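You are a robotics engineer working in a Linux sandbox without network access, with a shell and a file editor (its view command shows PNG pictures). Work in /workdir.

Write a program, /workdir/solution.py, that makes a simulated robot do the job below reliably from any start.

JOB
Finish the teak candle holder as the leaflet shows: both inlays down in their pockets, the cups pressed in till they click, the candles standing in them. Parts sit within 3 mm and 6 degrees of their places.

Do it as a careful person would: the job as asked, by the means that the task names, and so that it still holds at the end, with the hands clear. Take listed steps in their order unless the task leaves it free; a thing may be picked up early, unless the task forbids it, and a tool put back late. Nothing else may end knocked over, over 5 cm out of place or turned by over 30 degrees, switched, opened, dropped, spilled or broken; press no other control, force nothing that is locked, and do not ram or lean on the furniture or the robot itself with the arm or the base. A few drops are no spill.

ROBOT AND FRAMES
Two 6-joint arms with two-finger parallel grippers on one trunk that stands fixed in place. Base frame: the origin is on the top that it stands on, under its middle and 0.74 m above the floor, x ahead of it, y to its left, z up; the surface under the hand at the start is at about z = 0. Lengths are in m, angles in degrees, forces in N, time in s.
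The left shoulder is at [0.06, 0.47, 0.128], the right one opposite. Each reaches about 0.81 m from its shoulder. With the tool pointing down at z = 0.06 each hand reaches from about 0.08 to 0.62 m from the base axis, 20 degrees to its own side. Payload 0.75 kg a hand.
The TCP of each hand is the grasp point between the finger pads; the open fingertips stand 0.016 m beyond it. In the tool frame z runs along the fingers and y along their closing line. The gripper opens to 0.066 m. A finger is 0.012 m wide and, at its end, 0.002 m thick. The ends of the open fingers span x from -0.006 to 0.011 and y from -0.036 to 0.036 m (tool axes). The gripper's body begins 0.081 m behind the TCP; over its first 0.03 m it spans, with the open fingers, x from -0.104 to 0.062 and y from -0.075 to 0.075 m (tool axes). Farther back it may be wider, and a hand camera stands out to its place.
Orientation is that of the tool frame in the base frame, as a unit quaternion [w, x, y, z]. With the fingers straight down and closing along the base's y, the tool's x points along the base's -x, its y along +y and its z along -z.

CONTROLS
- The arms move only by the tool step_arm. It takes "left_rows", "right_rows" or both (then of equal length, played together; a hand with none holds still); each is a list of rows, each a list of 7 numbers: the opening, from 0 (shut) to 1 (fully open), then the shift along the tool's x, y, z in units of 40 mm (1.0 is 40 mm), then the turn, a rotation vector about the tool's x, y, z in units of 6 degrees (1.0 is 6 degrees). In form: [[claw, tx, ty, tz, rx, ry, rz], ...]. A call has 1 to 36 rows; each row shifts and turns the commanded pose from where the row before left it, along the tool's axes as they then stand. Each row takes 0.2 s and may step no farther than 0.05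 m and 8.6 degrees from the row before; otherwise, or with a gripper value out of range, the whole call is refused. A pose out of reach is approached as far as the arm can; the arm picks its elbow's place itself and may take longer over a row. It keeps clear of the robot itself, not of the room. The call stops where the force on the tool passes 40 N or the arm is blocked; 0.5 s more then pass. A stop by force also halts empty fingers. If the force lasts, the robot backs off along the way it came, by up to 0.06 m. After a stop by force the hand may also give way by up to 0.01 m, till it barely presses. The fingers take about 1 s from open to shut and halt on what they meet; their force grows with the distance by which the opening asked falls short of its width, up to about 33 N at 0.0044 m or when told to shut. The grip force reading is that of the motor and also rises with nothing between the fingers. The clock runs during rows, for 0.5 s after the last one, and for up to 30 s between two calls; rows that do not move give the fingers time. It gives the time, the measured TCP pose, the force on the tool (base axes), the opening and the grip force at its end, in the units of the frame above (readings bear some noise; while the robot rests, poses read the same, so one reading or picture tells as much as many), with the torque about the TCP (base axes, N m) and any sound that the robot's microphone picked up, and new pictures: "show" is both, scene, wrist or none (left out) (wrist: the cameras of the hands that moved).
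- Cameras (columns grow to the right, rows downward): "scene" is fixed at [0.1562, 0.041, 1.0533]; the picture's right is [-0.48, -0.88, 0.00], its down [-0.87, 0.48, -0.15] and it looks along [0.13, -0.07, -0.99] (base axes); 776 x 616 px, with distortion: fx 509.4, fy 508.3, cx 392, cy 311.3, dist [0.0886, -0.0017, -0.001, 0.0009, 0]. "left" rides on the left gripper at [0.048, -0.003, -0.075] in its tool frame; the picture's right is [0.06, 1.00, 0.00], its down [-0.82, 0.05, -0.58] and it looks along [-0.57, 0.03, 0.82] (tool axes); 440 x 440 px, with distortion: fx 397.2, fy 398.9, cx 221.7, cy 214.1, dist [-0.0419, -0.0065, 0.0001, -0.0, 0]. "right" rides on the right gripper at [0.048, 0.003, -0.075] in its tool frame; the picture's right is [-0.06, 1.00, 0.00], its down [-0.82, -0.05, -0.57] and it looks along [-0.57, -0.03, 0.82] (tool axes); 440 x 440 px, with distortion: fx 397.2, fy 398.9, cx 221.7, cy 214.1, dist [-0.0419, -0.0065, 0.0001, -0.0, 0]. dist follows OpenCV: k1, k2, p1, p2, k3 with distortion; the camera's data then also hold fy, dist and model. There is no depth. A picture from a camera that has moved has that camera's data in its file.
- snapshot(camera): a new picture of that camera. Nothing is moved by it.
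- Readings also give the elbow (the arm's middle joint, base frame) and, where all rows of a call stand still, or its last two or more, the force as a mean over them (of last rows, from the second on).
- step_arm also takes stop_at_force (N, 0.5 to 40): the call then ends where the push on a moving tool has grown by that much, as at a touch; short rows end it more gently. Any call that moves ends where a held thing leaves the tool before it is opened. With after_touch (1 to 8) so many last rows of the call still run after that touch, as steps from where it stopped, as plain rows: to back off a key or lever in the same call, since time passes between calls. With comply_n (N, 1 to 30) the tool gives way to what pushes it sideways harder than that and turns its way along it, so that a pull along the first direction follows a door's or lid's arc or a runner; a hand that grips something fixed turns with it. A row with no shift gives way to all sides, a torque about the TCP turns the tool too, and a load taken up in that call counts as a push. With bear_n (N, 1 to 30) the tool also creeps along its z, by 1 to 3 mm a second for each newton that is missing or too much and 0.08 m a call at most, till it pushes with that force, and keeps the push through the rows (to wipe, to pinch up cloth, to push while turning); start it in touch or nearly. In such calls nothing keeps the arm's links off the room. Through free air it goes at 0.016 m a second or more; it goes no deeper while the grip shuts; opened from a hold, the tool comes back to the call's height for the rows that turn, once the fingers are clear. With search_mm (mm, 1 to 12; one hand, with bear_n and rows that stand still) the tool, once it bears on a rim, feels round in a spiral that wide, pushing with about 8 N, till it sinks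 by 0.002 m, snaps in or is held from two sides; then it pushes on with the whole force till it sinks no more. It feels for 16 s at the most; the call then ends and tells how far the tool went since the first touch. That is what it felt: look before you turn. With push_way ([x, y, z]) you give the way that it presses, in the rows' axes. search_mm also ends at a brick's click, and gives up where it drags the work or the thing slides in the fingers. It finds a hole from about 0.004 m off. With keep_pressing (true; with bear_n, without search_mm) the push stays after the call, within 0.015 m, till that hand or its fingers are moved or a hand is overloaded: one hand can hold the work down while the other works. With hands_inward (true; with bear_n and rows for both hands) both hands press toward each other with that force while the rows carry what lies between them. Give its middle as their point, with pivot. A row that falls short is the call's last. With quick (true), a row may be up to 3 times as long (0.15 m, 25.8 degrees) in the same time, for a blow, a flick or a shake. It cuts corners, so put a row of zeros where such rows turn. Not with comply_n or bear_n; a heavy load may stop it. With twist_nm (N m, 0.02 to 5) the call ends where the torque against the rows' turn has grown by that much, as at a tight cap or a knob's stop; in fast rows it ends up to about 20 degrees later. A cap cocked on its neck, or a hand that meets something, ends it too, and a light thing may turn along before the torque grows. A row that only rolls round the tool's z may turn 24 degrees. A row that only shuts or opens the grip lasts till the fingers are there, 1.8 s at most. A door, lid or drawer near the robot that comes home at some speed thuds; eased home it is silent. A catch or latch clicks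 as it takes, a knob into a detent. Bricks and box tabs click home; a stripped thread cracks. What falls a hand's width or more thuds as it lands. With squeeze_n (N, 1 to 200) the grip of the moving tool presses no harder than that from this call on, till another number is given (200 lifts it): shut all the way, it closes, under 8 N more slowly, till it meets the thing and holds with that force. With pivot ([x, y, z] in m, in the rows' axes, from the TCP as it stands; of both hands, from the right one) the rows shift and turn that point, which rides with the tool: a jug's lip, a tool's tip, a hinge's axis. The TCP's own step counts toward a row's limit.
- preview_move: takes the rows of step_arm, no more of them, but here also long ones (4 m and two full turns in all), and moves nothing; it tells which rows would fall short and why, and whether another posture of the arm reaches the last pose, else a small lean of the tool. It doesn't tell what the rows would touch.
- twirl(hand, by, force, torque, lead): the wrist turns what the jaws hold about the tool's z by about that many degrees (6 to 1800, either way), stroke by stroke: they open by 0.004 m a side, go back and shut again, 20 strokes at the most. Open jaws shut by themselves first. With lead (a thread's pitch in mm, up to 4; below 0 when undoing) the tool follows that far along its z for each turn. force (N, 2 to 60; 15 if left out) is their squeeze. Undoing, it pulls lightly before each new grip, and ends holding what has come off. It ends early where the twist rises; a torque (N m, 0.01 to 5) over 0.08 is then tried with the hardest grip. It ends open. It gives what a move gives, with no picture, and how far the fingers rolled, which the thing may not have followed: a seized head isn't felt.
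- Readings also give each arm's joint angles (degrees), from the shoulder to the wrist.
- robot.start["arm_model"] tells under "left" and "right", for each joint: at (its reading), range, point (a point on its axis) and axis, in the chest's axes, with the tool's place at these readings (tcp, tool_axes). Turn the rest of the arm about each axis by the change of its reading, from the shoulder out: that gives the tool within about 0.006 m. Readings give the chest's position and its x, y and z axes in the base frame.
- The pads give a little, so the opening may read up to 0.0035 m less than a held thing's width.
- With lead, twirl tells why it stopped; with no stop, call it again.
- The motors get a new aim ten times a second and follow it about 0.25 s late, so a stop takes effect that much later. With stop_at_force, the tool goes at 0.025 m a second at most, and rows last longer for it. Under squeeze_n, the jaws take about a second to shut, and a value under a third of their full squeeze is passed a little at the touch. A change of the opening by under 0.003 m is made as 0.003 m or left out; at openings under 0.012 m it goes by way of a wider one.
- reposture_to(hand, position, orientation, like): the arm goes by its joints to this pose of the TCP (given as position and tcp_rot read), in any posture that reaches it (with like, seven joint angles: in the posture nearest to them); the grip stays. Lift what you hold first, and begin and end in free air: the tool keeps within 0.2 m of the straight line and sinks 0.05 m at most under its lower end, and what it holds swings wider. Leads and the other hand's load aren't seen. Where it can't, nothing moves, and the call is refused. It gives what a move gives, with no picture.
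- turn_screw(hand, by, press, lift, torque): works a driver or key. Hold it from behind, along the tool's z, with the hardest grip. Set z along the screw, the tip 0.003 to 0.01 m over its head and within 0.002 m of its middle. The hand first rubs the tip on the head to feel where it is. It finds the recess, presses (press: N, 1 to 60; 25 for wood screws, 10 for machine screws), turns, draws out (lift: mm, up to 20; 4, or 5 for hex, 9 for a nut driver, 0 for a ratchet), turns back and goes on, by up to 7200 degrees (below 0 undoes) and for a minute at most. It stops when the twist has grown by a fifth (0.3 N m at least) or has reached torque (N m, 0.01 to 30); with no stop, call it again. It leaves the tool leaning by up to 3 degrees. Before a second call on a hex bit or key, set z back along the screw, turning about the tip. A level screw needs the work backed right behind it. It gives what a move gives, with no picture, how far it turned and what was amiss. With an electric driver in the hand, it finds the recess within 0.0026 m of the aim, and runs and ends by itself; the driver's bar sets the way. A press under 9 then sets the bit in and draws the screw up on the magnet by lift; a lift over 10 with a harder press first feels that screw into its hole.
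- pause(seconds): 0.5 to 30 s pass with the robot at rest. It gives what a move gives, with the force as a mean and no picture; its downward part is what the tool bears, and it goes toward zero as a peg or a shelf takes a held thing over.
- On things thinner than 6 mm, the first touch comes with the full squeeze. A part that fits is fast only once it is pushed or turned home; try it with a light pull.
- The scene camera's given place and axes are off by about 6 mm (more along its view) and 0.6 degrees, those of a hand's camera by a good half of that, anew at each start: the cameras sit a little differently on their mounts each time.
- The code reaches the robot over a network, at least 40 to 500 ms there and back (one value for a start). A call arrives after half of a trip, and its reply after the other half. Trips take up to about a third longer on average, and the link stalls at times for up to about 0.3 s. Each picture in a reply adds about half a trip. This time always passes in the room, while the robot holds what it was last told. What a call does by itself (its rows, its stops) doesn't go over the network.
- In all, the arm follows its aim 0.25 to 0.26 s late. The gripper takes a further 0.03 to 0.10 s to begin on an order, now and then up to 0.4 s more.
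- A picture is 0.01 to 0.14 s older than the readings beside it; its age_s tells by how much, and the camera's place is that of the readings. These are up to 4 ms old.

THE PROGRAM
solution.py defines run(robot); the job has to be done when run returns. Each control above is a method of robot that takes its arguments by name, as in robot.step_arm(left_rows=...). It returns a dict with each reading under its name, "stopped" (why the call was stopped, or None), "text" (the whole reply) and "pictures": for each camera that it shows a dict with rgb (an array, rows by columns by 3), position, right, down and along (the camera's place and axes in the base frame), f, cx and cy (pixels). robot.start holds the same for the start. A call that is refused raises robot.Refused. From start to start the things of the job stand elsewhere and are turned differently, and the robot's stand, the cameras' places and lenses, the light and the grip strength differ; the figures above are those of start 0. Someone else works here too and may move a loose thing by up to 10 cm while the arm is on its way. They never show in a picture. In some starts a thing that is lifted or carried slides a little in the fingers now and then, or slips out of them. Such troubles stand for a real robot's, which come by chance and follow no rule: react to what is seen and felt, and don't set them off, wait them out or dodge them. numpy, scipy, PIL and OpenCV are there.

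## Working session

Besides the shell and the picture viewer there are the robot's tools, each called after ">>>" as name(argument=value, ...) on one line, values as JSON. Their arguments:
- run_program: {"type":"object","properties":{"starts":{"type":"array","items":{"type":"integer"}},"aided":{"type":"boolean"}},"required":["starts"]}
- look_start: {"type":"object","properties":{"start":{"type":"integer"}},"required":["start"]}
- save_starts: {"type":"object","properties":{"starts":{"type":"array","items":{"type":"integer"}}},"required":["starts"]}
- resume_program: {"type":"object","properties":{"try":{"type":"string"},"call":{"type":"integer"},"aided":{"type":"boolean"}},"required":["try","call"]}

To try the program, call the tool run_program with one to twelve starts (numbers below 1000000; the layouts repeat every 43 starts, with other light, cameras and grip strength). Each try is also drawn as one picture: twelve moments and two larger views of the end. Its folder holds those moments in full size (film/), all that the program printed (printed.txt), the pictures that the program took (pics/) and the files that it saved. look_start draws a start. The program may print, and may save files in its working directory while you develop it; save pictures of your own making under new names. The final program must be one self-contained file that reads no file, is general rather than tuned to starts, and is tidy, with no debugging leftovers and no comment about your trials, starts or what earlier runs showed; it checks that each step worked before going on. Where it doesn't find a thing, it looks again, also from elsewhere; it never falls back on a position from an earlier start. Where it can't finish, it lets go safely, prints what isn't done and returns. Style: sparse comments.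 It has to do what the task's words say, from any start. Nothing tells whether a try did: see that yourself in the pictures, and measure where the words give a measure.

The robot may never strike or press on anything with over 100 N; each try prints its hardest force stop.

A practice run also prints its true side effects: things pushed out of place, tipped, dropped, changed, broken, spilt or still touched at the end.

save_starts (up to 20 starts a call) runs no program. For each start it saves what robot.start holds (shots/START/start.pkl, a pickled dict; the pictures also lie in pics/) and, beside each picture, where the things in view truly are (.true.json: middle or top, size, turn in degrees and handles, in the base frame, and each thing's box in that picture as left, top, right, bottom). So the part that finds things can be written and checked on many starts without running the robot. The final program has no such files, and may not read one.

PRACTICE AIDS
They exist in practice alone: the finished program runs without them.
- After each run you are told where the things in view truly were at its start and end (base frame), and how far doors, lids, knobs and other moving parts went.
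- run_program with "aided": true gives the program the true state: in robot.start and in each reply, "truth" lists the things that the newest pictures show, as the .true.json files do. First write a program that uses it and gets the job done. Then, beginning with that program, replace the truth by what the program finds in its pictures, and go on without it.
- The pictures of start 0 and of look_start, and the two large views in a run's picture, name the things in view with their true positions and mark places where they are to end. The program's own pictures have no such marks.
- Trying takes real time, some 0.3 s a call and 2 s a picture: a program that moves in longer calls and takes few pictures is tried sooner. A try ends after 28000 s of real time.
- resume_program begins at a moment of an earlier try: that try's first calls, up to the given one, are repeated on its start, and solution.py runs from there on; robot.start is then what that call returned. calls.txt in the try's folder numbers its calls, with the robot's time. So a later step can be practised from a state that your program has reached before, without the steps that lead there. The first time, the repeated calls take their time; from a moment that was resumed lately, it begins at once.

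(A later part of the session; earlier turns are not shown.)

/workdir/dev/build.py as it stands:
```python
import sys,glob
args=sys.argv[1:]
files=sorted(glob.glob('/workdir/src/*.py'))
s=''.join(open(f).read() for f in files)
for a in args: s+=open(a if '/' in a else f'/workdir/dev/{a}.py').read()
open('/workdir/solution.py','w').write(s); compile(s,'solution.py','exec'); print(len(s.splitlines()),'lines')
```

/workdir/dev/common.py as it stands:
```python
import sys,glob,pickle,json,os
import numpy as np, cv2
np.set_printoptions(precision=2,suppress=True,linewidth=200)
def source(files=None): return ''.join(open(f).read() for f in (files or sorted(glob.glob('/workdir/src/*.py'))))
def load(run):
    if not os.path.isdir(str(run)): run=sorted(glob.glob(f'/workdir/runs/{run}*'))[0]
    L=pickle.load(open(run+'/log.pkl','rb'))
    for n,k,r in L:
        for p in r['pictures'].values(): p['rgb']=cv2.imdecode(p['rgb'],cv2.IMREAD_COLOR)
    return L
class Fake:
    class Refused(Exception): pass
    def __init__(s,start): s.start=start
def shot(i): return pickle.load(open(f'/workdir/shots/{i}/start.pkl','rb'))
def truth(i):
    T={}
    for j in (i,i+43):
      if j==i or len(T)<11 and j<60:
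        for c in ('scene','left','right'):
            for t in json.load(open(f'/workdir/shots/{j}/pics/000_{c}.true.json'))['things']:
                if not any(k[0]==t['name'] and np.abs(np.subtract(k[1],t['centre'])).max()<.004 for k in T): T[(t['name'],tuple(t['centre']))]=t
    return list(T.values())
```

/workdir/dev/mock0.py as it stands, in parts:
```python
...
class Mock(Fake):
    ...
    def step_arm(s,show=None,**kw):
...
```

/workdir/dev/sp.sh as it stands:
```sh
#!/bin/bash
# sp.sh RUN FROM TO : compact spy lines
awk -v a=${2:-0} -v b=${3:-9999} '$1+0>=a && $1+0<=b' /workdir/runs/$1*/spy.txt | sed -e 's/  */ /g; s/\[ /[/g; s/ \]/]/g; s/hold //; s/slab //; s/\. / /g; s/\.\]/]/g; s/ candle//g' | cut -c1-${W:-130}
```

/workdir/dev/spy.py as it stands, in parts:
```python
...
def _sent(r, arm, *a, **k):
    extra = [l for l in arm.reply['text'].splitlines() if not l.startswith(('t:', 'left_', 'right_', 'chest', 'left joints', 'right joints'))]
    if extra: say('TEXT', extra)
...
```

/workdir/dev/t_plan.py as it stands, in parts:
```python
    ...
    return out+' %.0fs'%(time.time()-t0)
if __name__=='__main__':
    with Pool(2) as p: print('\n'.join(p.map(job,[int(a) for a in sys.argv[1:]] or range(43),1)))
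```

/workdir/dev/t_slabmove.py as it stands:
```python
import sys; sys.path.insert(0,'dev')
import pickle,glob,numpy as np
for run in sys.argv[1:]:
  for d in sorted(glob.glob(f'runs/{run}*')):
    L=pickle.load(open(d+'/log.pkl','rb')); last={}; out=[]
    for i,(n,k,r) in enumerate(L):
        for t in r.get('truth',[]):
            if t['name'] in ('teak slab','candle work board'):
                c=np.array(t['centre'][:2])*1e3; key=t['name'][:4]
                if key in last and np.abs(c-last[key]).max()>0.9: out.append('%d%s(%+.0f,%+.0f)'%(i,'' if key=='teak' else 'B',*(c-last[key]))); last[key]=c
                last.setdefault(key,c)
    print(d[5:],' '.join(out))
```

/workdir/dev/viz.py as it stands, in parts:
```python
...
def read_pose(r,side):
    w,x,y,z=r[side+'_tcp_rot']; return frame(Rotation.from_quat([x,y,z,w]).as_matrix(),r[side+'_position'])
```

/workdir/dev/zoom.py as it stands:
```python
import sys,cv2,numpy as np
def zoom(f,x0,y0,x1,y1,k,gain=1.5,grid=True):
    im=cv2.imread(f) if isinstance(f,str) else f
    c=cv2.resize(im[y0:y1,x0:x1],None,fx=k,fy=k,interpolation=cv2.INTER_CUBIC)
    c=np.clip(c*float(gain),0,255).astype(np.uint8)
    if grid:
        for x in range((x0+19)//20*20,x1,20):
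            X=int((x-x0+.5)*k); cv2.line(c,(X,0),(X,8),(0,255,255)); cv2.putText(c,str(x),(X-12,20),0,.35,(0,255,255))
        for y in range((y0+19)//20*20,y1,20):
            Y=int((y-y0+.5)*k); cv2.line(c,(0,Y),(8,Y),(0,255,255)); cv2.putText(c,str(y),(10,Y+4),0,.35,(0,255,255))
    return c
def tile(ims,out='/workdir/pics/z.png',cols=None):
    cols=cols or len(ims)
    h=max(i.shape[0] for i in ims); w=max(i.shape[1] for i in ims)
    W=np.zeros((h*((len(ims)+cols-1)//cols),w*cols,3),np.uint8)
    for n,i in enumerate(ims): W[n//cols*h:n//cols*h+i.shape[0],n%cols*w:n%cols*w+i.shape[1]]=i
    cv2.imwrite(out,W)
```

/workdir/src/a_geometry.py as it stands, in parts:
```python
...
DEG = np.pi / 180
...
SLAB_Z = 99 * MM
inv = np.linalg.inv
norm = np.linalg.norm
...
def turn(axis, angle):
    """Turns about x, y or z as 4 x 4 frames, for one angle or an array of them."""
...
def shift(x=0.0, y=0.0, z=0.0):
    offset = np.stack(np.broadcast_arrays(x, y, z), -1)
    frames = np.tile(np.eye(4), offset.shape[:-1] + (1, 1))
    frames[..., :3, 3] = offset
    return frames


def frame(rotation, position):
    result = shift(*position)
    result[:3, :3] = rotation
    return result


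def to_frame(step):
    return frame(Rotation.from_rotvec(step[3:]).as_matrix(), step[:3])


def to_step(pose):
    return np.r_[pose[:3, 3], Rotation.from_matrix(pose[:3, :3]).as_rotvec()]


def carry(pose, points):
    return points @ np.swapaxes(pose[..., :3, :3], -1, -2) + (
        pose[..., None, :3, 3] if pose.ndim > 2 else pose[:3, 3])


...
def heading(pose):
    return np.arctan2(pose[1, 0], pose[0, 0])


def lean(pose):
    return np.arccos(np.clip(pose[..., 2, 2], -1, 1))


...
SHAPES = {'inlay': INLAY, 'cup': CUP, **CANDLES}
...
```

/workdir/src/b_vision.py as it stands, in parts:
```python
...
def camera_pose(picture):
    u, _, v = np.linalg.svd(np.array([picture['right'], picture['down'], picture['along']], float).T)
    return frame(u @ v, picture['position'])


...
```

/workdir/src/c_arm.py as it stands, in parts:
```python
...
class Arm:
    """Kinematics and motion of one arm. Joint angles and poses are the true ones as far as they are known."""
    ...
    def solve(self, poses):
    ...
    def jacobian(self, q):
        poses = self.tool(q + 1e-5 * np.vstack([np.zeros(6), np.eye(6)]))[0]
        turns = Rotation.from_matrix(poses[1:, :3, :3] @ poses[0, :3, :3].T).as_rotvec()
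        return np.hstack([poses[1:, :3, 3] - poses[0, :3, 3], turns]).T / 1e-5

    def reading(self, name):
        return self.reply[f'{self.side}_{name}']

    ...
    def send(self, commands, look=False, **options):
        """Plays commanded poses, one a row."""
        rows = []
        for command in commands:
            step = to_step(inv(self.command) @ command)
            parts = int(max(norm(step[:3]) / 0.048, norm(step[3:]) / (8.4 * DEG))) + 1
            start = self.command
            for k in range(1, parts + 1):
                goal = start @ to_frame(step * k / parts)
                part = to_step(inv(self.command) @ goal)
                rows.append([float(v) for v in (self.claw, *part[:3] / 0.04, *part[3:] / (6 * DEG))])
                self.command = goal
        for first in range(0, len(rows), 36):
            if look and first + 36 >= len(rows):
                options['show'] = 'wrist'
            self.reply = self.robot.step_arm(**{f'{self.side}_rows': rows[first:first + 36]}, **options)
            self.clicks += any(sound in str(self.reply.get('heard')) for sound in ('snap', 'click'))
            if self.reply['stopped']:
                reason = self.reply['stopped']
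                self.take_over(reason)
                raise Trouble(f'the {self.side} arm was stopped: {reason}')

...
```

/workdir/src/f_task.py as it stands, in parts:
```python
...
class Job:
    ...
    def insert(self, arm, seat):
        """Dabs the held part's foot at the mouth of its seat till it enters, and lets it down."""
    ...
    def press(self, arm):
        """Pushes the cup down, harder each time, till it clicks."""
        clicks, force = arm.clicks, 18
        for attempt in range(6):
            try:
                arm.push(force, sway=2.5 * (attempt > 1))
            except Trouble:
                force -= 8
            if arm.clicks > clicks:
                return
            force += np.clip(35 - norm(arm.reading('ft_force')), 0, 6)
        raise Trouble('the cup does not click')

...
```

View /workdir/pics/z.png

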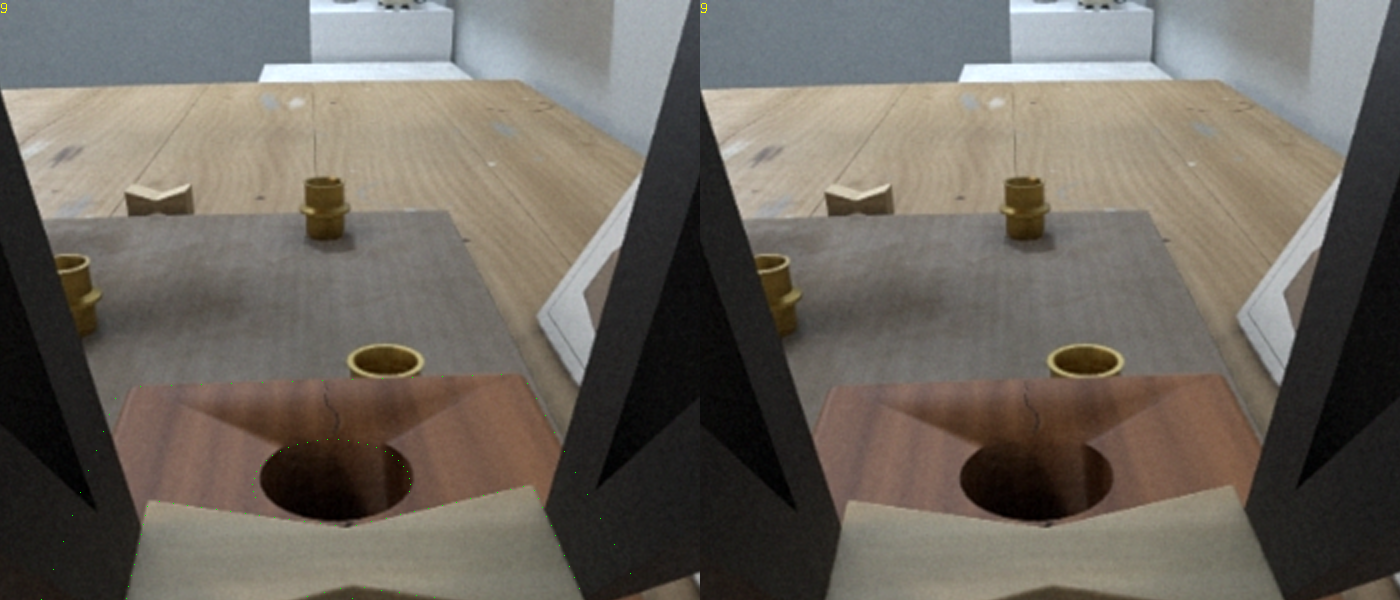

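```bash
cd /workdir && grep -n "def canvas" -A4 dev/viz.py; cat > dev/t_push.py <<'E'
import sys; sys.path.insert(0,'dev')
from common import *
exec(source())
def replay(d):
    L=pickle.load(open(d+'/log.pkl','rb')); st=dict(L[0][2]); st['pictures']={k:{**p,'rgb':cv2.imdecode(p['rgb'],1)} for k,p in st['pictures'].items()}
    arms={s:Arm(Fake(st),s) for s in ('left','right')}; out=[None]
    for n,k,r in L[1:]:
        e=None
        for s,a in arms.items():
            a.reply=r
            if n=='step_arm' and s+'_rows' in k:
                for row in k[s+'_rows']: a.command=a.command@to_frame(np.r_[np.array(row[1:4])*.04,np.array(row[4:])*6*DEG])
                if r['stopped']: a.command=a.read_pose()
                q=a.q; W=np.r_[a.reading('ft_force'),a.reading('moment')]
                e=dict(side=s,q=q,c=a.solve(a.command),W=W,tau=-W@a.jacobian(q),p=a.pose,J=a.jacobian(q))
        out.append(e)
    return out
if __name__=='__main__':
    o=replay(glob.glob('runs/'+sys.argv[1]+'*')[0]); np.set_printoptions(precision=1)
    for i in range(int(sys.argv[2]),int(sys.argv[3])+1):
        e=o[i]; print(i,'q',e['q']/DEG,'c-q',(e['c']-e['q'])/DEG,'tau',e['tau'],'F',e['W'][:3])
E
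python3 dev/t_push.py 013_start52 131 139 | sed 's/  */ /g'; python3 dev/t_push.py 013_start51 204 210 | sed 's/  */ /g'
```

```text
3:def canvas(view,k=1):
4-    g=110/max(np.percentile(view.rgb.mean(-1),70),20)
5-    return cv2.resize(np.clip(view.rgb[...,::-1]*g,0,255).astype(np.uint8),None,fx=k,fy=k,interpolation=cv2.INTER_CUBIC)
6-def draw(im,view,thing,others=(),col=(0,255,0),k=1,r=0):
7-    e=visible_edges(view,thing,others)
131 q [ 40.4 43.2 41.7 12.9 88.6 -55.7] c-q [ 0.3 -2.3 1.8 -0.1 -1.1 -0.2] tau [ 1.6 0.7 4. 0.1 4.1 -0.1] F [16.8 12.9 1.9]
132 q [ 40.4 41.4 44.9 12.7 86.7 -55.9] c-q [ 0.3 -1.8 2. 0. -1.3 -0.5] tau [ 0.6 1. 3.1 -0.2 2.8 -0.1] F [10.6 9.4 2.3]
133 q [ 40.4 40.9 46.9 12.7 85.3 -56.2] c-q [ 0.3 -1.6 0.5 0.1 -0.2 -0.2] tau [ 1.1 -0.2 2.8 0. 3.1 -0.1] F [12.6 10. 0. ]
134 q [ 40.4 40.6 48.8 12.6 83.5 -56.4] c-q [ 0.3 -1.9 1.6 0.4 -1.1 -0.5] tau [ 1. 1.1 3.7 -0. 3.3 -0.1] F [13. 10.5 2.1]
135 q [ 40.4 40.1 50.7 12.7 81.6 -56.9] c-q [ 0.4 -1.6 1.5 0.2 -0.9 -0.1] tau [ 0.7 1.8 4.1 -0.1 3.2 -0.1] F [12.4 10.8 3.2]
136 q [ 41.5 39.3 51.8 9.9 80.7 -57.1] c-q [-0.7 0.9 1.9 -1.1 1. -0.1] tau [-0.8 5.5 5.3 -1. 2.6 -0.1] F [5.7 8.1 8.9]
137 q [ 42.5 38.9 52.3 6.9 80.2 -57.2] c-q [-0.7 1.3 3. -1. 0.9 -0.1] tau [-0.6 10. 10.1 -1.1 4.8 -0.2] F [14.4 16.3 17.4]
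138 q [ 43.1 38.3 53.5 4.6 80.3 -57.6] c-q [-0.3 2.3 2.8 -0.9 0.8 0.1] tau [-0.5 12.1 9.7 -0.9 3. -0.1] F [ 9. 10.1 21.8]
139 q [ 43.5 37.5 54.8 3.3 80.6 -57.6] c-q [-0. 3.2 3.4 -0.8 0.8 -0.1] tau [-0. 17.4 14.4 -0.8 4.9 -0.2] F [14.4 14.8 31.1]
204 q [-53.9 47.9 37.5 -7.1 59.4 7.7] c-q [-0.3 -2.1 2.6 -0.3 -2. 0.5] tau [-1.5 0.6 2.6 -0.3 2.5 0.1] F [ 10.4 -11.4 1.5]
205 q [-53.8 47.9 38.8 -7.5 58.6 7.8] c-q [-0.4 -2.1 1.5 0. -1.2 0.5] tau [-1.2 0.1 2.9 -0.1 3.1 0.1] F [ 12. -14.6 0.7]
206 q [-53.8 47.8 40.7 -7.7 56.8 8. ] c-q [-0.3 -1.9 1.1 -0.6 -0.8 0.5] tau [-1. 0.5 3.5 -0.1 3.4 0.1] F [ 12.8 -16.4 1. ]
207 q [-53.8 47.3 41.9 -7.7 55.7 8. ] c-q [-0.3 -1.4 1. -0.7 -0.7 0.5] tau [-0.8 1.7 3.9 -0.1 3.2 -0. ] F [ 11.4 -14.8 2.8]
208 q [-53.9 46.8 42.5 -7.1 56.6 8.4] c-q [-0.2 1.4 2.2 -0.2 1.8 0.2] tau [-0.4 8.7 7. 0.1 3.4 -0. ] F [ 5.2 -6.9 12. ]
209 q [-54. 46.2 43.2 -6.7 58. 8.6] c-q [-0.2 2.4 2.8 0. 2.4 0.3] tau [ 0.4 12.4 11.5 0.6 6.1 0. ] F [ 12.6 -19.8 18.3]
210 q [-54.1 45.8 43.6 -5.8 60.9 8.4] c-q [-0.2 2.9 3.6 -0.4 1.7 0.7] tau [-1. 17.8 14.3 0.3 6.3 0.1] F [ 13.2 -17. 27.3]
```

```bash
cd /workdir && sed -i "s/'left joints', 'right joints'/'stops so far'/" dev/spy.py; dev/sp.sh 013_start47 112 190 | grep -v -e 'stops so' | awk '!/miss/ || ++n%4==1' | cut -c1-88; echo; dev/sp.sh 013_start63 118 150 | cut -c1-88; W=400 dev/sp.sh 013_start63 | grep survey
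```

```text
113 picked open 26.2 F 30.0 off [2.1 0.2 0.6 0 0.3 0.2]
114 miss [5.2 0.7 42.9 0.7 0.7 0] 0.86 0.84/99 Fz 1.2 tip [5.7 -0.2 23.4] 14.8
118 miss [0.6 0.7 1.5 0 -0.2 -0] 0.87 0.85/126 Fz 9.3 tip [5.8 -0.3 23.1] 15.1
119 TEXT ['heard: snap']
119 push 18 0.0 [0 4.7 16.7]
123 FITTED cup t 360.9
123 plan short [356 -290.4 59.4] lean 1 right tilt -60 final 0 cost 4.5
124 inspect short [349.9 -270 60.1] lean 1
124 plan short [349.9 -270 60.1] lean 1 right tilt -60 final 0 cost 4.8
125 inspect short [349.3 -273.6 62.2] lean 1
125 plan short [349.3 -273.6 62.2] lean 1 right tilt -7 final None cost 8.4
127 inspect short [349.9 -274.8 62] lean 1
132 picked open 20.1 F 30.2 off [0.1 0.1 1.3 0.5 0.1 -0.1]
132 TROUBLE set_down the short cannot be placed as it is held
140 plan short [475 -240 64] lean 0 right tilt -52 final 0 cost 2.6
141 inspect short [478 -241.9 61.5] lean 1
141 plan short [478 -241.9 61.5] lean 1 right tilt -52 final 0 cost 2.6
142 inspect short [475.5 -241.5 62.4] lean 1
148 picked open 20.1 F 30.4 off [-1 0.1 0.2 0.3 -0.4 0.4]
152 miss [0.5 -0.3 21.6 -0.3 -0.2 0] 0.72 0.78/193 Fz 3.3 tip [-53.7 0.2 37.3] -52.2
156 miss [0.3 -0.6 1.1 -1.4 -0.4 0] 0.72 0.80/164 Fz 6.7 tip [-53.7 0.1 37.4] -52.2
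161 FITTED short t 467.2
161 plan middling [347.6 -337.9 76.9] lean 1 right tilt -52 final 0 cost 2.5
162 inspect middling [346.6 -339.9 79.3] lean 1
162 plan middling [346.6 -339.9 79.3] lean 1 right tilt -52 final 0 cost 2.5
163 inspect middling [343.9 -341.2 81.7] lean 1
169 picked open 20.1 F 29.8 off [-0.8 0.1 -0.6 0 -0.3 0]
172 miss [0.2 -0.3 23.8 0.2 -0.5 -0] 0.80 0.78/259 Fz 1.6 tip [-76.7 0.1 55.8] -51.7
176 miss [1.1 0 0.6 1.5 -0.9 0] 0.73 0.78/277 Fz 5.5 tip [-77.6 -0.1 55.6] -52.3
180 FITTED middling t 515.3
180 plan tall [349.1 -209.6 97] lean 0 right tilt 7 final 0 cost 2.0
181 inspect tall [349.5 -210.1 98.8] lean 2
181 plan tall [349.5 -210.1 98.8] lean 2 right tilt 7 final 0 cost 2.1
182 inspect tall [349.7 -210.5 100] lean 0
185 TROUBLE send the right arm was stopped: stopped in row 11 (right hand): the force on
185 plan tall [351.5 -207.1 100.1] lean 3 right tilt 7 final 0 cost 2.0
186 inspect tall [349.3 -210.5 106.5] lean 0
186 plan tall [349.3 -210.5 106.5] lean 0 right tilt 7 final 0 cost 2.0
187 inspect tall [349.1 -211.5 110.1] lean 0

118 miss [1 -0.6 24.9 -0 0.3 0] 0.81 0.72/78 Fz 1.7 tip [5.3 0.3 22.9] 10.4
119 miss [-0.1 -0.5 16.3 0.6 0.2 -0] 0.85 0.85/75 Fz 2.7 tip [5.3 0.2 22.8] 10.4
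120 miss [0.6 -0.1 13.4 -0.2 -0.1 -0] 0.85 0.85/82 Fz 0.8 tip [5.2 0.2 22.9] 10.2
121 miss [0.1 0 6.5 -0.2 0.1 -0] 0.84 0.88/75 Fz 3.3 tip [5.2 0.2 22.9] 10.3
122 miss [-0.1 0.1 1.7 -0.1 0.2 0] 0.84 0.85/87 Fz 7.9 tip [5.3 0.2 22.8] 10.2
123 push 18 0.0 [2.8 3.5 19.1]
124 TEXT ['heard: snap']
124 push 24 0.0 [5.5 5.3 21.5]
128 FITTED cup t 416.9
128 plan short [379.3 -330.7 56.9] lean 1 right tilt -52 final 0 cost 2.7
129 inspect short [377.5 -331.1 59.9] lean 1
129 plan short [377.5 -331.1 59.9] lean 1 right tilt -52 final 0 cost 2.7
130 inspect short [377.4 -333.5 62.7] lean 1
138 TROUBLE pick the grasp of the short failed
138 plan short [377.1 -332.8 63.8] lean 0 right tilt -52 final 0 cost 2.7
139 inspect short [377.3 -325.5 67] lean 3
139 plan short [377.3 -325.5 67] lean 3 right tilt -52 final 0 cost 2.7
140 track failed
140 lose short [377.3 -325.5 67]
140 TROUBLE inspect the short is not where it was
 17 survey [458.8 24.5] -99.6 [('cup', [352.0, 107.0], 2), ('inl', [197.0, 166.0], 17), ('cup', [443.0, 226.0], 2), ('sho', [379.0, -331.0], 1), ('mid', [380.0, -399.0], 1), ('cup', [387.0, 381.0], 76), ('inl', [214.0, 289.0], 1)]
```

```bash
cd /workdir && python3 dev/notes.py 013_start63 130 131 133 135 w=4 && cp pics/z.png pics/z1.png && python3 dev/notes.py 013_start47 182 183 184 185 w=4 && python3 -c "
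import cv2,numpy as np
a,b=cv2.imread('pics/z1.png'),cv2.imread('pics/z.png'); cv2.imwrite('pics/z.png',cv2.resize(np.vstack([a,b]),None,fx=.8,fy=.8,interpolation=cv2.INTER_AREA))"; cat > dev/t_q.py <<'E'
import sys; sys.path.insert(0,'dev')
from t_push import *
o=replay(glob.glob('runs/'+sys.argv[1]+'*')[0]); np.set_printoptions(precision=1)
for i in range(int(sys.argv[2]),int(sys.argv[3])+1):
    e=o[i]; print(i,'p',e['p'][:3,3]*1e3,'q',e['q']/DEG,'c-q',(e['c']-e['q'])/DEG,'F',e['W'][:3])
E
python3 dev/t_q.py 013_start63 130 135 | sed 's/  */ /g';python3 dev/t_q.py 013_start47 182 185 | sed 's/  */ /g'
```

```text
130 p [ 355.6 -286.3 110.7] q [ 55.1 18.4 104.8 -43.5 91.3 -48.2] c-q [ 0.2 0.8 0.1 -0.2 0.1 0.3] F [ 1.2 -0.2 3.3]
131 p [ 367.7 -310.3 95.5] q [ 51.7 18.5 108.5 -45.7 87.1 -47.7] c-q [-0.3 0.8 0.1 -0.3 0.4 0.1] F [-0.2 2.2 2.8]
132 p [ 372.7 -325.8 84.7] q [ 49.4 18.5 110.7 -46.3 84.3 -47.7] c-q [ 0.4 0.5 0.4 -0.4 -0.1 0.1] F [-1.1 -0.6 2.3]
133 p [ 377.9 -323.4 84.9] q [ 49.3 18.7 110.4 -47.3 83.5 -45. ] c-q [ 0.4 0.3 0.7 0.6 0.8 -2.5] F [7.7 6. 0.6]
134 p [ 377.9 -323.4 85.1] q [ 49.3 18.6 110.4 -47.3 83.5 -45.1] c-q [ 0.4 0.4 0.7 0.6 0.8 -2.5] F [ 7.7 5.6 -0.3]
135 p [ 377.6 -323.6 85.2] q [ 49.3 18.6 110.5 -47.2 83.5 -44.4] c-q [ 0.4 0.5 0.4 -0.4 -0.1 -0.5] F [-1.1 1.7 3.8]
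182 p [ 345.1 -210.3 133.6] q [ 43.8 1. 107.9 -3.3 60.6 6.1] c-q [ 0.3 1.1 -0.1 -0.3 -0.3 0.4] F [1. 0.3 2.8]
183 p [ 352.4 -207.4 105.1] q [ 43.3 5.3 108.1 -3.2 58. 5.6] c-q [ 0.1 1. 0.1 -0.4 -0.1 0.1] F [-0.8 0.3 3.2]
184 p [ 358.7 -197.6 104.9] q [ 43.5 5.6 108. -2.9 54.8 5.7] c-q [ 0.1 2.7 1.4 -0.2 0.1 0.2] F [-1.8 -0.6 22.6]
185 p [ 360.7 -194.5 105. ] q [ 44.4 7.3 105.5 -4.7 57.6 7.4] c-q [0. 0. 0. 0. 0. 0.] F [3.2 2.7 3.2]Traceback (most recent call last):
  File "<string>", line 3, in <module>
    a,b=cv2.imread('pics/z1.png'),cv2.imread('pics/z.png'); cv2.imwrite('pics/z.png',cv2.resize(np.vstack([a,b]),None,fx=.8,fy=.8,interpolation=cv2.INTER_AREA))
                                                                                                ~~~~~~~~~^^^^^^^
    return _nx.concatenate(arrs, 0, dtype=dtype, casting=casting)
           ~~~~~~~~~~~~~~~^^^^^^^^^^^^^^^^^^^^^^^^^^^^^^^^^^^^^^^
ValueError: all the input array dimensions except for the concatenation axis must match exactly, but along dimension 1, the array at index 0 has size 880 and the array at index 1 has size 1760
```

View /workdir/pics/z.png

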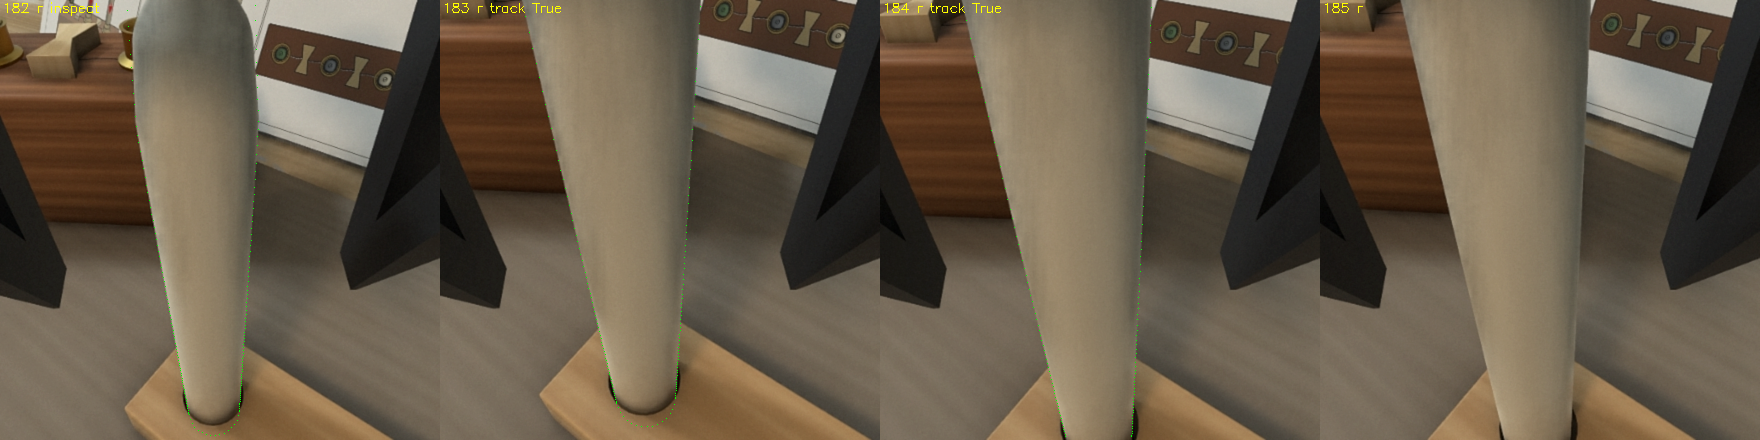

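```bash
cd /workdir && python3 - <<'E'
import sys; sys.path.insert(0,'dev')
from common import *
exec(source())
from collections import Counter
for i in list(range(0,60,6))+[5,14,30,47,51]:
    s=shot(i); out=[]
    for side in ('left','right'):
        w,x,y,z=s[side+'_tcp_rot']; T=frame(Rotation.from_quat([x,y,z,w]).as_matrix(),s[side+'_position'])
        p=s['pictures'][side]; m=inv(T)@camera_pose(p); out.append((m[:3,3]*1e3).round().tolist()+m[:3,1].round(2).tolist()+[round(p['f']),round(p['cy'])])
    print(i,out[1])
E
python3 dev/notes.py 013_start63 1-17 w=6 tag=look && python3 -c "
import cv2
a=cv2.imread('pics/z.png'); print(a.shape); cv2.imwrite('pics/z.png',cv2.resize(a,None,fx=.6,fy=.6,interpolation=cv2.INTER_AREA))"
```

```text
0 [48.0, 3.0, -75.0, -0.82, -0.05, -0.57, 397, 214]
6 [48.0, 3.0, -75.0, -0.82, -0.05, -0.57, 397, 214]
12 [48.0, 3.0, -75.0, -0.82, -0.05, -0.58, 397, 214]
18 [48.0, 2.0, -75.0, -0.82, -0.05, -0.58, 397, 214]
24 [48.0, 2.0, -74.0, -0.82, -0.05, -0.58, 397, 214]
30 [48.0, 2.0, -75.0, -0.82, -0.05, -0.58, 397, 214]
36 [48.0, 3.0, -75.0, -0.82, -0.05, -0.57, 397, 214]
42 [49.0, 3.0, -75.0, -0.82, -0.05, -0.58, 397, 214]
48 [48.0, 3.0, -75.0, -0.82, -0.05, -0.58, 397, 214]
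54 [48.0, 3.0, -75.0, -0.82, -0.05, -0.58, 397, 214]
5 [48.0, 2.0, -75.0, -0.82, -0.05, -0.57, 397, 214]
14 [48.0, 2.0, -75.0, -0.82, -0.05, -0.57, 397, 214]
30 [48.0, 2.0, -75.0, -0.82, -0.05, -0.58, 397, 214]
47 [48.0, 3.0, -75.0, -0.82, -0.05, -0.58, 397, 214]
51 [48.0, 3.0, -75.0, -0.82, -0.05, -0.57, 397, 214]
(880, 2640, 3)
```

View /workdir/pics/z.png

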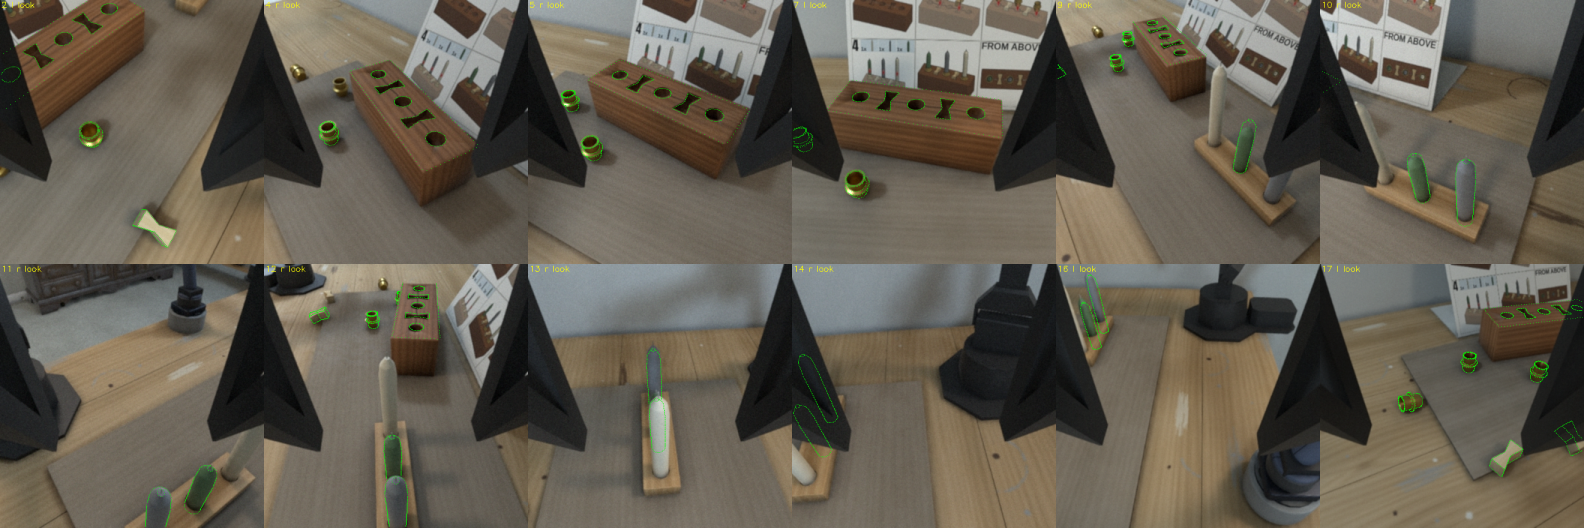

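```bash
cd /workdir; dev/sp.sh 013_start45 | grep -B6 -A7 "lost sight" | cut -c1-80; dev/sp.sh 013_start73 | grep -B4 -A7 "lost sight" | cut -c1-80; python3 - <<'E'
import pickle
for s in (45,73):
    L=pickle.load(open(f'/workdir/runs/013_start{s}/log.pkl','rb')); seen=set()
    for i,(n,k,r) in enumerate(L[:50]):
        for t in r.get('truth',[]):
            key=tuple(round(c*1e3) for c in t['centre'])
            if 'inlay' in t['name'] and key[2]<25 and key not in seen: seen.add(key); print(s,i,key,t['yaw'],round(r['t']))
E
```

```text
 27 FITTED inlay t 111.5
 27 plan inlay [421.4 -96.6 18.3] lean 1 right tilt -15 final 0 cost 1.5
 29 inspect inlay [424.6 -89.4 20.6] lean 1
 29 plan inlay [424.6 -89.4 20.6] lean 1 right tilt -10 final 0 cost 1.6
 30 inspect inlay [425.1 -89.2 20.5] lean 2
 31 track failed
 35 TROUBLE pick lost sight of the inlay
 35 plan inlay [425.1 -89.2 20.5] lean 2 right tilt -10 final 0 cost 1.7
 36 lose inlay [425.1 -89.2 20.5]
 36 TROUBLE inspect the inlay is not where it was
 36 plan inlay [423.4 -158.8 19.1] lean 1 right tilt -15 final 0 cost 1.6
 37 inspect inlay [424.3 -157.2 20] lean 1
 37 plan inlay [424.3 -157.2 20] lean 1 right tilt -15 final 0 cost 1.6
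 38 inspect inlay [424 -156.7 19.8] lean 3
 31 inspect inlay [251.9 365.4 20.4] lean 2
 31 plan inlay [251.9 365.4 20.4] lean 2 left tilt -15 final 0 cost 0.8
 32 inspect inlay [250.5 364.9 21] lean 1
 33 track failed
 37 TROUBLE pick lost sight of the inlay
 37 plan inlay [250.5 364.9 21] lean 1 left tilt 15 final 0 cost 0.8
 38 lose inlay [250.5 364.9 21]
 38 lose inlay [250.5 364.9 21]
 38 TROUBLE inspect the inlay is not where it was
 38 plan inlay [307.7 338.8 20.6] lean 2 left tilt 15 final 0 cost 0.8
 39 inspect inlay [306.3 338.6 21.3] lean 2
 39 plan inlay [306.3 338.6 21.3] lean 2 left tilt 15 final 0 cost 0.8
45 0 (425, -88, 21) 2.0 0
45 0 (254, 250, 21) 20.0 0
45 30 (425, -91, 21) 2.0 130
45 31 (422, -156, 21) 5.0 132
73 0 (491, 292, 21) -56.0 0
73 0 (246, 366, 21) 29.0 0
73 18 (491, 293, 21) -56.0 76
73 33 (300, 340, 21) 28.0 115
73 43 (300, 341, 21) 29.0 135
```

```bash
cd /workdir; cat > dev/e6.py <<'E'

def run(robot):
    np.set_printoptions(precision=1, suppress=True)
    r = robot.start; side = min(('left', 'right'), key=lambda s: r[s + '_opening'])
    def pose(r):
        w, x, y, z = r[side + '_tcp_rot']; return frame(Rotation.from_quat([x, y, z, w]).as_matrix(), r[side + '_position'])
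    P = pose(r); down = (-P[2, :3]).tolist()
    def tell(tag, r):
        d = pose(r); print(tag, 't%.1f' % r['t'], (d - P)[:3, 3] * 1e3, to_step(inv(P) @ d)[3:] / DEG, np.array(r[side + '_ft_force']), [l for l in r['text'].splitlines() if not l.startswith(('t:', 'left_', 'right_', 'chest'))])
    def step(n, claw=0, **k): return robot.step_arm(**{side + '_rows': [[claw, 0, 0, 0, 0, 0, 0]] * n}, **k)
    for f in FORCES:
        r = step(12, bear_n=f, push_way=down, **OPT); tell('bear%d' % f, r)
        if r.get('heard'): break
    tell('rest', step(2)); tell('open', step(2, 1))
FORCES = (12, 16, 20, 24, 28)
E
echo "OPT = dict(comply_n=2)" > /tmp/o.py; python3 dev/build.py e6 /tmp/o.py
```

```text
1695 lines
```

>>> resume_program(try="013_start52", call=135)

```text
start 52: the program ran to its end; ended at 429 s after 5 calls; force stops 0; side effects: teak slab is still touched; picture: runs/014_start52/film.png
truly, at the start (base frame, m): teak slab middle [0.46, -0.062, 0.054], turned 111.0 degrees; butterfly inlay middle [0.465, 0.263, 0.021], turned 151.0 degrees; butterfly inlay middle [0.206, 0.234, 0.021], turned 162.0 degrees; short candle middle [0.373, -0.337, 0.064], turned -89.0 degrees; middling candle middle [0.374, -0.402, 0.079], turned -89.0 degrees; tall candle middle [0.372, -0.272, 0.094], turned -89.0 degrees; brass candle cup middle [0.226, -0.177, 0.028], turned -178.0 degrees; brass candle cup middle [0.447, 0.15, 0.028], turned 7.0 degrees; brass candle cup middle [0.212, 0.158, 0.028], turned -91.0 degrees; candle work board middle [0.369, -0.067, 0.017], turned -89.0 degrees; candle holder leaflet middle [0.668, -0.029, 0.133], turned -90.0 degrees
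truly, at the end (base frame, m): teak slab middle [0.461, -0.062, 0.054], turned 111.0 degrees; butterfly inlay middle [0.477, -0.106, 0.099], turned 111.0 degrees; butterfly inlay middle [0.443, -0.017, 0.099], turned 110.0 degrees; short candle middle [0.373, -0.336, 0.064], turned -89.0 degrees; middling candle middle [0.374, -0.401, 0.079], turned -89.0 degrees; tall candle middle [0.372, -0.271, 0.094], turned -89.0 degrees; brass candle cup middle [0.494, -0.151, 0.1], turned -156.0 degrees; brass candle cup middle [0.461, -0.062, 0.1], turned 59.0 degrees; brass candle cup middle [0.427, 0.027, 0.1], turned -90.0 degrees; candle work board middle [0.37, -0.066, 0.017], turned -89.0 degrees; candle holder leaflet middle [0.668, -0.029, 0.133], turned -90.0 degrees
bear12 t419.3 [-0.4  0.2 -1. ] [ 1.3 -1.1 -0.4] [ 4.8  1.8 14.2] ["right joints allow a turn about the tool's z of: [230.0, -110.0]"]
bear16 t422.6 [-0.4  0.6 -1.3] [ 1.8 -1.6 -0.3] [-0.1 -1.5 18. ] ["right joints allow a turn about the tool's z of: [230.0, -110.0]"]
bear20 t425.8 [ 0.1  0.4 -2.4] [ 1.9 -1.9 -0.3] [-2.2 -3.8 22.3] ["right joints allow a turn about the tool's z of: [230.0, -110.0]", 'heard: snap']
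rest t427.0 [ 0.1  0.4 -2.4] [ 1.9 -1.9 -0.3] [-2.  -4.3 21.7] ["right joints allow a turn about the tool's z of: [230.0, -110.0]"]
open t428.6 [11.  -0.6 -3.6] [ 3.7 -2.8 -0.1] [-0.8 -2.2 13.1] ["right joints allow a turn about the tool's z of: [230.0, -110.0]"]
```

>>> resume_program(try="013_start51", call=207)

```text
start 51: the program ran to its end; ended at 655 s after 5 calls; force stops 0; side effects: teak cup2 is still touched; picture: runs/015_start51/film.png
truly, at the start (base frame, m): teak slab middle [0.448, -0.19, 0.054], turned -89.0 degrees; butterfly inlay middle [0.225, 0.114, 0.021], turned 23.0 degrees; butterfly inlay middle [0.321, 0.423, 0.012], turned 85.0 degrees; short candle middle [0.372, -0.283, 0.064], turned -90.0 degrees; middling candle middle [0.372, -0.348, 0.079], turned -90.0 degrees; tall candle middle [0.373, -0.218, 0.094], turned -90.0 degrees; brass candle cup middle [0.313, 0.182, 0.028], turned -134.0 degrees; brass candle cup middle [0.469, 0.06, 0.028], turned 95.0 degrees; brass candle cup middle [0.45, 0.337, 0.028], turned 130.0 degrees; candle work board middle [0.374, -0.013, 0.017], turned -90.0 degrees; candle holder leaflet middle [0.662, -0.015, 0.133], turned -90.0 degrees
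truly, at the end (base frame, m): teak slab middle [0.448, -0.199, 0.054], turned -89.0 degrees; butterfly inlay middle [0.448, -0.151, 0.099], turned 91.0 degrees; butterfly inlay middle [0.449, -0.246, 0.099], turned -89.0 degrees; short candle middle [0.373, -0.284, 0.064], turned -90.0 degrees; middling candle middle [0.372, -0.349, 0.079], turned -90.0 degrees; tall candle middle [0.373, -0.219, 0.094], turned -91.0 degrees; brass candle cup middle [0.448, -0.199, 0.1], turned -117.0 degrees; brass candle cup middle [0.45, -0.294, 0.1], turned 105.0 degrees; brass candle cup middle [0.447, -0.104, 0.1], turned 48.0 degrees; candle work board middle [0.374, -0.014, 0.017], turned -90.0 degrees; candle holder leaflet middle [0.662, -0.015, 0.133], turned -90.0 degrees
bear12 t645.7 [ 1.  -0.4 -0.4] [-0.1 -2.1  0.3] [-0.3  1.7 11.6] ["left joints allow a turn about the tool's z of: [160.0, -180.0]"]
bear16 t648.8 [ 2.9 -2.3 -1. ] [-0.2 -3.9  0.3] [-1.   2.8 16.5] ["left joints allow a turn about the tool's z of: [160.0, -180.0]"]
bear20 t651.8 [ 5.1 -5.1 -2.5] [-0.2 -5.   0.5] [-0.7  4.3 22. ] ["left joints allow a turn about the tool's z of: [160.0, -180.0]", 'heard: snap']
rest t652.9 [ 5.1 -5.2 -2.5] [-0.3 -5.1  0.5] [-2.9  4.7 20.3] ["left joints allow a turn about the tool's z of: [160.0, -180.0]"]
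open t654.6 [ -9.7 -15.7  -3.1] [ 0.9 -5.2  1.5] [-4.2  2.6 17.8] ["left joints allow a turn about the tool's z of: [160.0, -180.0]"]
```

```bash
cd /workdir && python3 - <<'E'
s=open('dev/e6.py').read()
s=s.replace("'right_', 'chest'","'right_', 'chest', side")
a=s.index('    for f in FORCES')
s=s[:a]+'''    if r[side + '_opening'] > 0.04:
        tell('bear', step(10, bear_n=8, push_way=down, comply_n=1))
        tell('search', step(10, bear_n=8, push_way=down, search_mm=3))
    else:
        tell('bear', step(10, bear_n=24, push_way=down, comply_n=1))
    tell('ease', step(10, bear_n=1, push_way=down, comply_n=1))
    tell('open', step(2, 1))
'''
open('dev/e6.py','w').write(s)
E
python3 dev/build.py e6
```

```text
1696 lines
```

>>> resume_program(try="013_start51", call=207)

```text
start 51: the program ran to its end; ended at 650 s after 3 calls; force stops 0; side effects: teak slab is still touched; picture: runs/016_start51/film.png
truly, at the start (base frame, m): teak slab middle [0.448, -0.19, 0.054], turned -89.0 degrees; butterfly inlay middle [0.225, 0.114, 0.021], turned 23.0 degrees; butterfly inlay middle [0.321, 0.423, 0.012], turned 85.0 degrees; short candle middle [0.372, -0.283, 0.064], turned -90.0 degrees; middling candle middle [0.372, -0.348, 0.079], turned -90.0 degrees; tall candle middle [0.373, -0.218, 0.094], turned -90.0 degrees; brass candle cup middle [0.313, 0.182, 0.028], turned -134.0 degrees; brass candle cup middle [0.469, 0.06, 0.028], turned 95.0 degrees; brass candle cup middle [0.45, 0.337, 0.028], turned 130.0 degrees; candle work board middle [0.374, -0.013, 0.017], turned -90.0 degrees; candle holder leaflet middle [0.662, -0.015, 0.133], turned -90.0 degrees
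truly, at the end (base frame, m): teak slab middle [0.447, -0.197, 0.054], turned -89.0 degrees; butterfly inlay middle [0.446, -0.149, 0.099], turned 91.0 degrees; butterfly inlay middle [0.448, -0.244, 0.099], turned -89.0 degrees; short candle middle [0.372, -0.283, 0.064], turned -90.0 degrees; middling candle middle [0.372, -0.348, 0.079], turned -90.0 degrees; tall candle middle [0.373, -0.218, 0.094], turned -91.0 degrees; brass candle cup middle [0.447, -0.197, 0.1], turned -117.0 degrees; brass candle cup middle [0.449, -0.292, 0.1], turned 105.0 degrees; brass candle cup middle [0.445, -0.102, 0.101], turned 49.0 degrees; candle work board middle [0.374, -0.013, 0.017], turned -90.0 degrees; candle holder leaflet middle [0.662, -0.015, 0.133], turned -90.0 degrees
bear t645.3 [ 4.1 -4.  -1.2] [-0.3 -4.6  0.4] [-2.7  5.2 19.3] []
ease t648.0 [ 3.2 -2.6 -0.6] [ 0.2 -4.5  0.4] [-1.3  1.7  0.5] []
open t649.6 [-7.5 -6.4 -5.4] [ 0.8 -3.3  1. ] [ 1.2 -1.1  2. ] []
```

>>> resume_program(try="013_start51", call=41)

```text
start 51: the program ran to its end; ended at 208 s after 4 calls; force stops 0; side effects: none; picture: runs/017_start51/film.png
truly, at the start (base frame, m): teak slab middle [0.448, -0.19, 0.054], turned -89.0 degrees; butterfly inlay middle [0.225, 0.114, 0.021], turned 23.0 degrees; butterfly inlay middle [0.321, 0.423, 0.012], turned 85.0 degrees; short candle middle [0.372, -0.283, 0.064], turned -90.0 degrees; middling candle middle [0.372, -0.348, 0.079], turned -90.0 degrees; tall candle middle [0.373, -0.218, 0.094], turned -90.0 degrees; brass candle cup middle [0.313, 0.182, 0.028], turned -134.0 degrees; brass candle cup middle [0.469, 0.06, 0.028], turned 95.0 degrees; brass candle cup middle [0.45, 0.337, 0.028], turned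 130.0 degrees; candle work board middle [0.374, -0.013, 0.017], turned -90.0 degrees; candle holder leaflet middle [0.662, -0.015, 0.133], turned -90.0 degrees
truly, at the end (base frame, m): teak slab middle [0.448, -0.19, 0.054], turned -89.0 degrees; butterfly inlay middle [0.448, -0.138, 0.107], turned 91.0 degrees; butterfly inlay middle [0.321, 0.423, 0.012], turned 85.0 degrees; middling candle middle [0.372, -0.348, 0.079], turned -90.0 degrees; tall candle middle [0.373, -0.218, 0.094], turned -90.0 degrees; brass candle cup middle [0.313, 0.182, 0.028], turned -134.0 degrees; brass candle cup middle [0.469, 0.06, 0.028], turned 95.0 degrees; brass candle cup middle [0.451, 0.337, 0.028], turned 130.0 degrees; candle work board middle [0.374, -0.013, 0.017], turned -90.0 degrees; candle holder leaflet middle [0.662, -0.015, 0.133], turned -90.0 degrees
bear t186.7 [ 0.4  0.2 -0.1] [ 0.  -0.5  0.2] [1.8 1.3 9.9] []
search t203.7 [-0.3  0.3 -0.9] [ 0.8 -1.   0.7] [-3.6 -4.  11.4] ['the right tool went since the first touch: [-0.0008, 0.0, -0.0006]']
ease t206.3 [ 0.   1.1 -0.6] [ 0.7 -0.7  0.3] [-2.2 -1.3  2.5] []
open t207.6 [-1.6  1.4 -1.3] [ 0.5 -0.3  0.1] [1.7 0.7 2.3] []
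```

```bash
cd /workdir && cat > dev/t_bias.py <<'E'
"""measured part-in-slab pose against truth, per insertion"""
import sys; sys.path.insert(0,'dev')
from common import *
exec(source()); np.set_printoptions(precision=1)
for run in sys.argv[1:]:
  for d in sorted(glob.glob(f'runs/{run}*')):
    L=pickle.load(open(d+'/log.pkl','rb')); N=pickle.load(open(d+'/note.pkl','rb')); groups=[]
    for call,tag,side,pose,mount,op,things in N:
        if not tag.startswith('hold') or len(things)<2: continue
        (name,P),(_,S)=things[:2]; T=L[call][2].get('truth',[]); sl=[t for t in T if t['name']=='teak slab']
        c=carry(P,SHAPES[name].middle); ts=[t for t in T if name in t['name']]
        if not sl or not ts: continue
        t=min(ts,key=lambda t:norm(t['centre']-c)); 
        R=shift(*sl[0]['centre'][:2],SLAB_Z)@turn('z',heading(S)+((sl[0]['yaw']*DEG-heading(S)+np.pi/2)%np.pi-np.pi/2))
        true=carry(inv(R),np.array(t['centre'])); est=carry(inv(S),c)
        lever=abs(true[0])
        if not groups or call-groups[-1][-1][0]>3: groups.append([])
        groups[-1].append((call,name,(est-true)*1e3,lean(S)/DEG,lean(P)/DEG-t['tilt']))
    for g in groups:
        e=np.median([x[2] for x in g[1:] or g],0)
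        if abs(e[0])>1.3 or abs(e[2])>1.5 or abs(e[1])>2: print(d[5:],g[0][0],g[0][1],len(g),'err',e,'slab lean %.1f'%np.median([x[3] for x in g]))
    print(d[5:],len(groups))
E
python3 dev/t_bias.py 013
```

```text
013_start44 76 inlay 4 err [-1.5 -0.  -1.9] slab lean 0.7
013_start44 6
013_start45 8
013_start47 71 cup 15 err [-3.5  3.5  1.9] slab lean 0.3
013_start47 7
013_start50 1
013_start51 33 inlay 26 err [-3.6  0.3 -1. ] slab lean 0.8
013_start51 248 short candle 6 err [-1.5 -2.4  3. ] slab lean 0.1
013_start51 10
013_start52 75 cup 7 err [-2.  -0.8  1.1] slab lean 0.5
013_start52 7
013_start63 5
013_start73 80 cup 5 err [-1.3  0.   0.5] slab lean 0.1
013_start73 116 short candle 6 err [-1.6  0.1 -1.1] slab lean 0.3
013_start73 8
```

```bash
cd /workdir && sed -n 6,30p dev/viz.py; python3 dev/notes.py 013_start51 33 34 41 k=1.3 w=3
```

```text
def draw(im,view,thing,others=(),col=(0,255,0),k=1,r=0):
    e=visible_edges(view,thing,others)
    if not len(e): return im
    uv=view.project(carry(thing.pose,e[:,:3]))
    for u in uv[view.shows(uv)]:
        p=np.round((u+.5)*k-.5).astype(int)
        if r: cv2.circle(im,(int(p[0]),int(p[1])),r,col,-1)
        else: im[p[1],p[0]]=col
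    return im
def crop(im,view,thing,k,half=None,out=300,text=''):
    c=(view.project(thing.centre)+.5)*k
    half=half or 1.15*thing.shape.span/norm(thing.centre-view.eye)*400*k
    s=out/2/half
    o=cv2.warpAffine(im,np.array([[s,0,out/2-c[0]*s],[0,s,out/2-c[1]*s]]),(out,out),flags=cv2.INTER_LINEAR)[::-1,::-1].copy()
    cv2.putText(o,text,(2,12),0,.42,(0,255,255)); return o
def label(im,text):
    im=im[::-1,::-1].copy(); cv2.putText(im,text,(2,12),0,.45,(0,255,255)); return im
def read_pose(r,side):
    w,x,y,z=r[side+'_tcp_rot']; return frame(Rotation.from_quat([x,y,z,w]).as_matrix(),r[side+'_position'])
```

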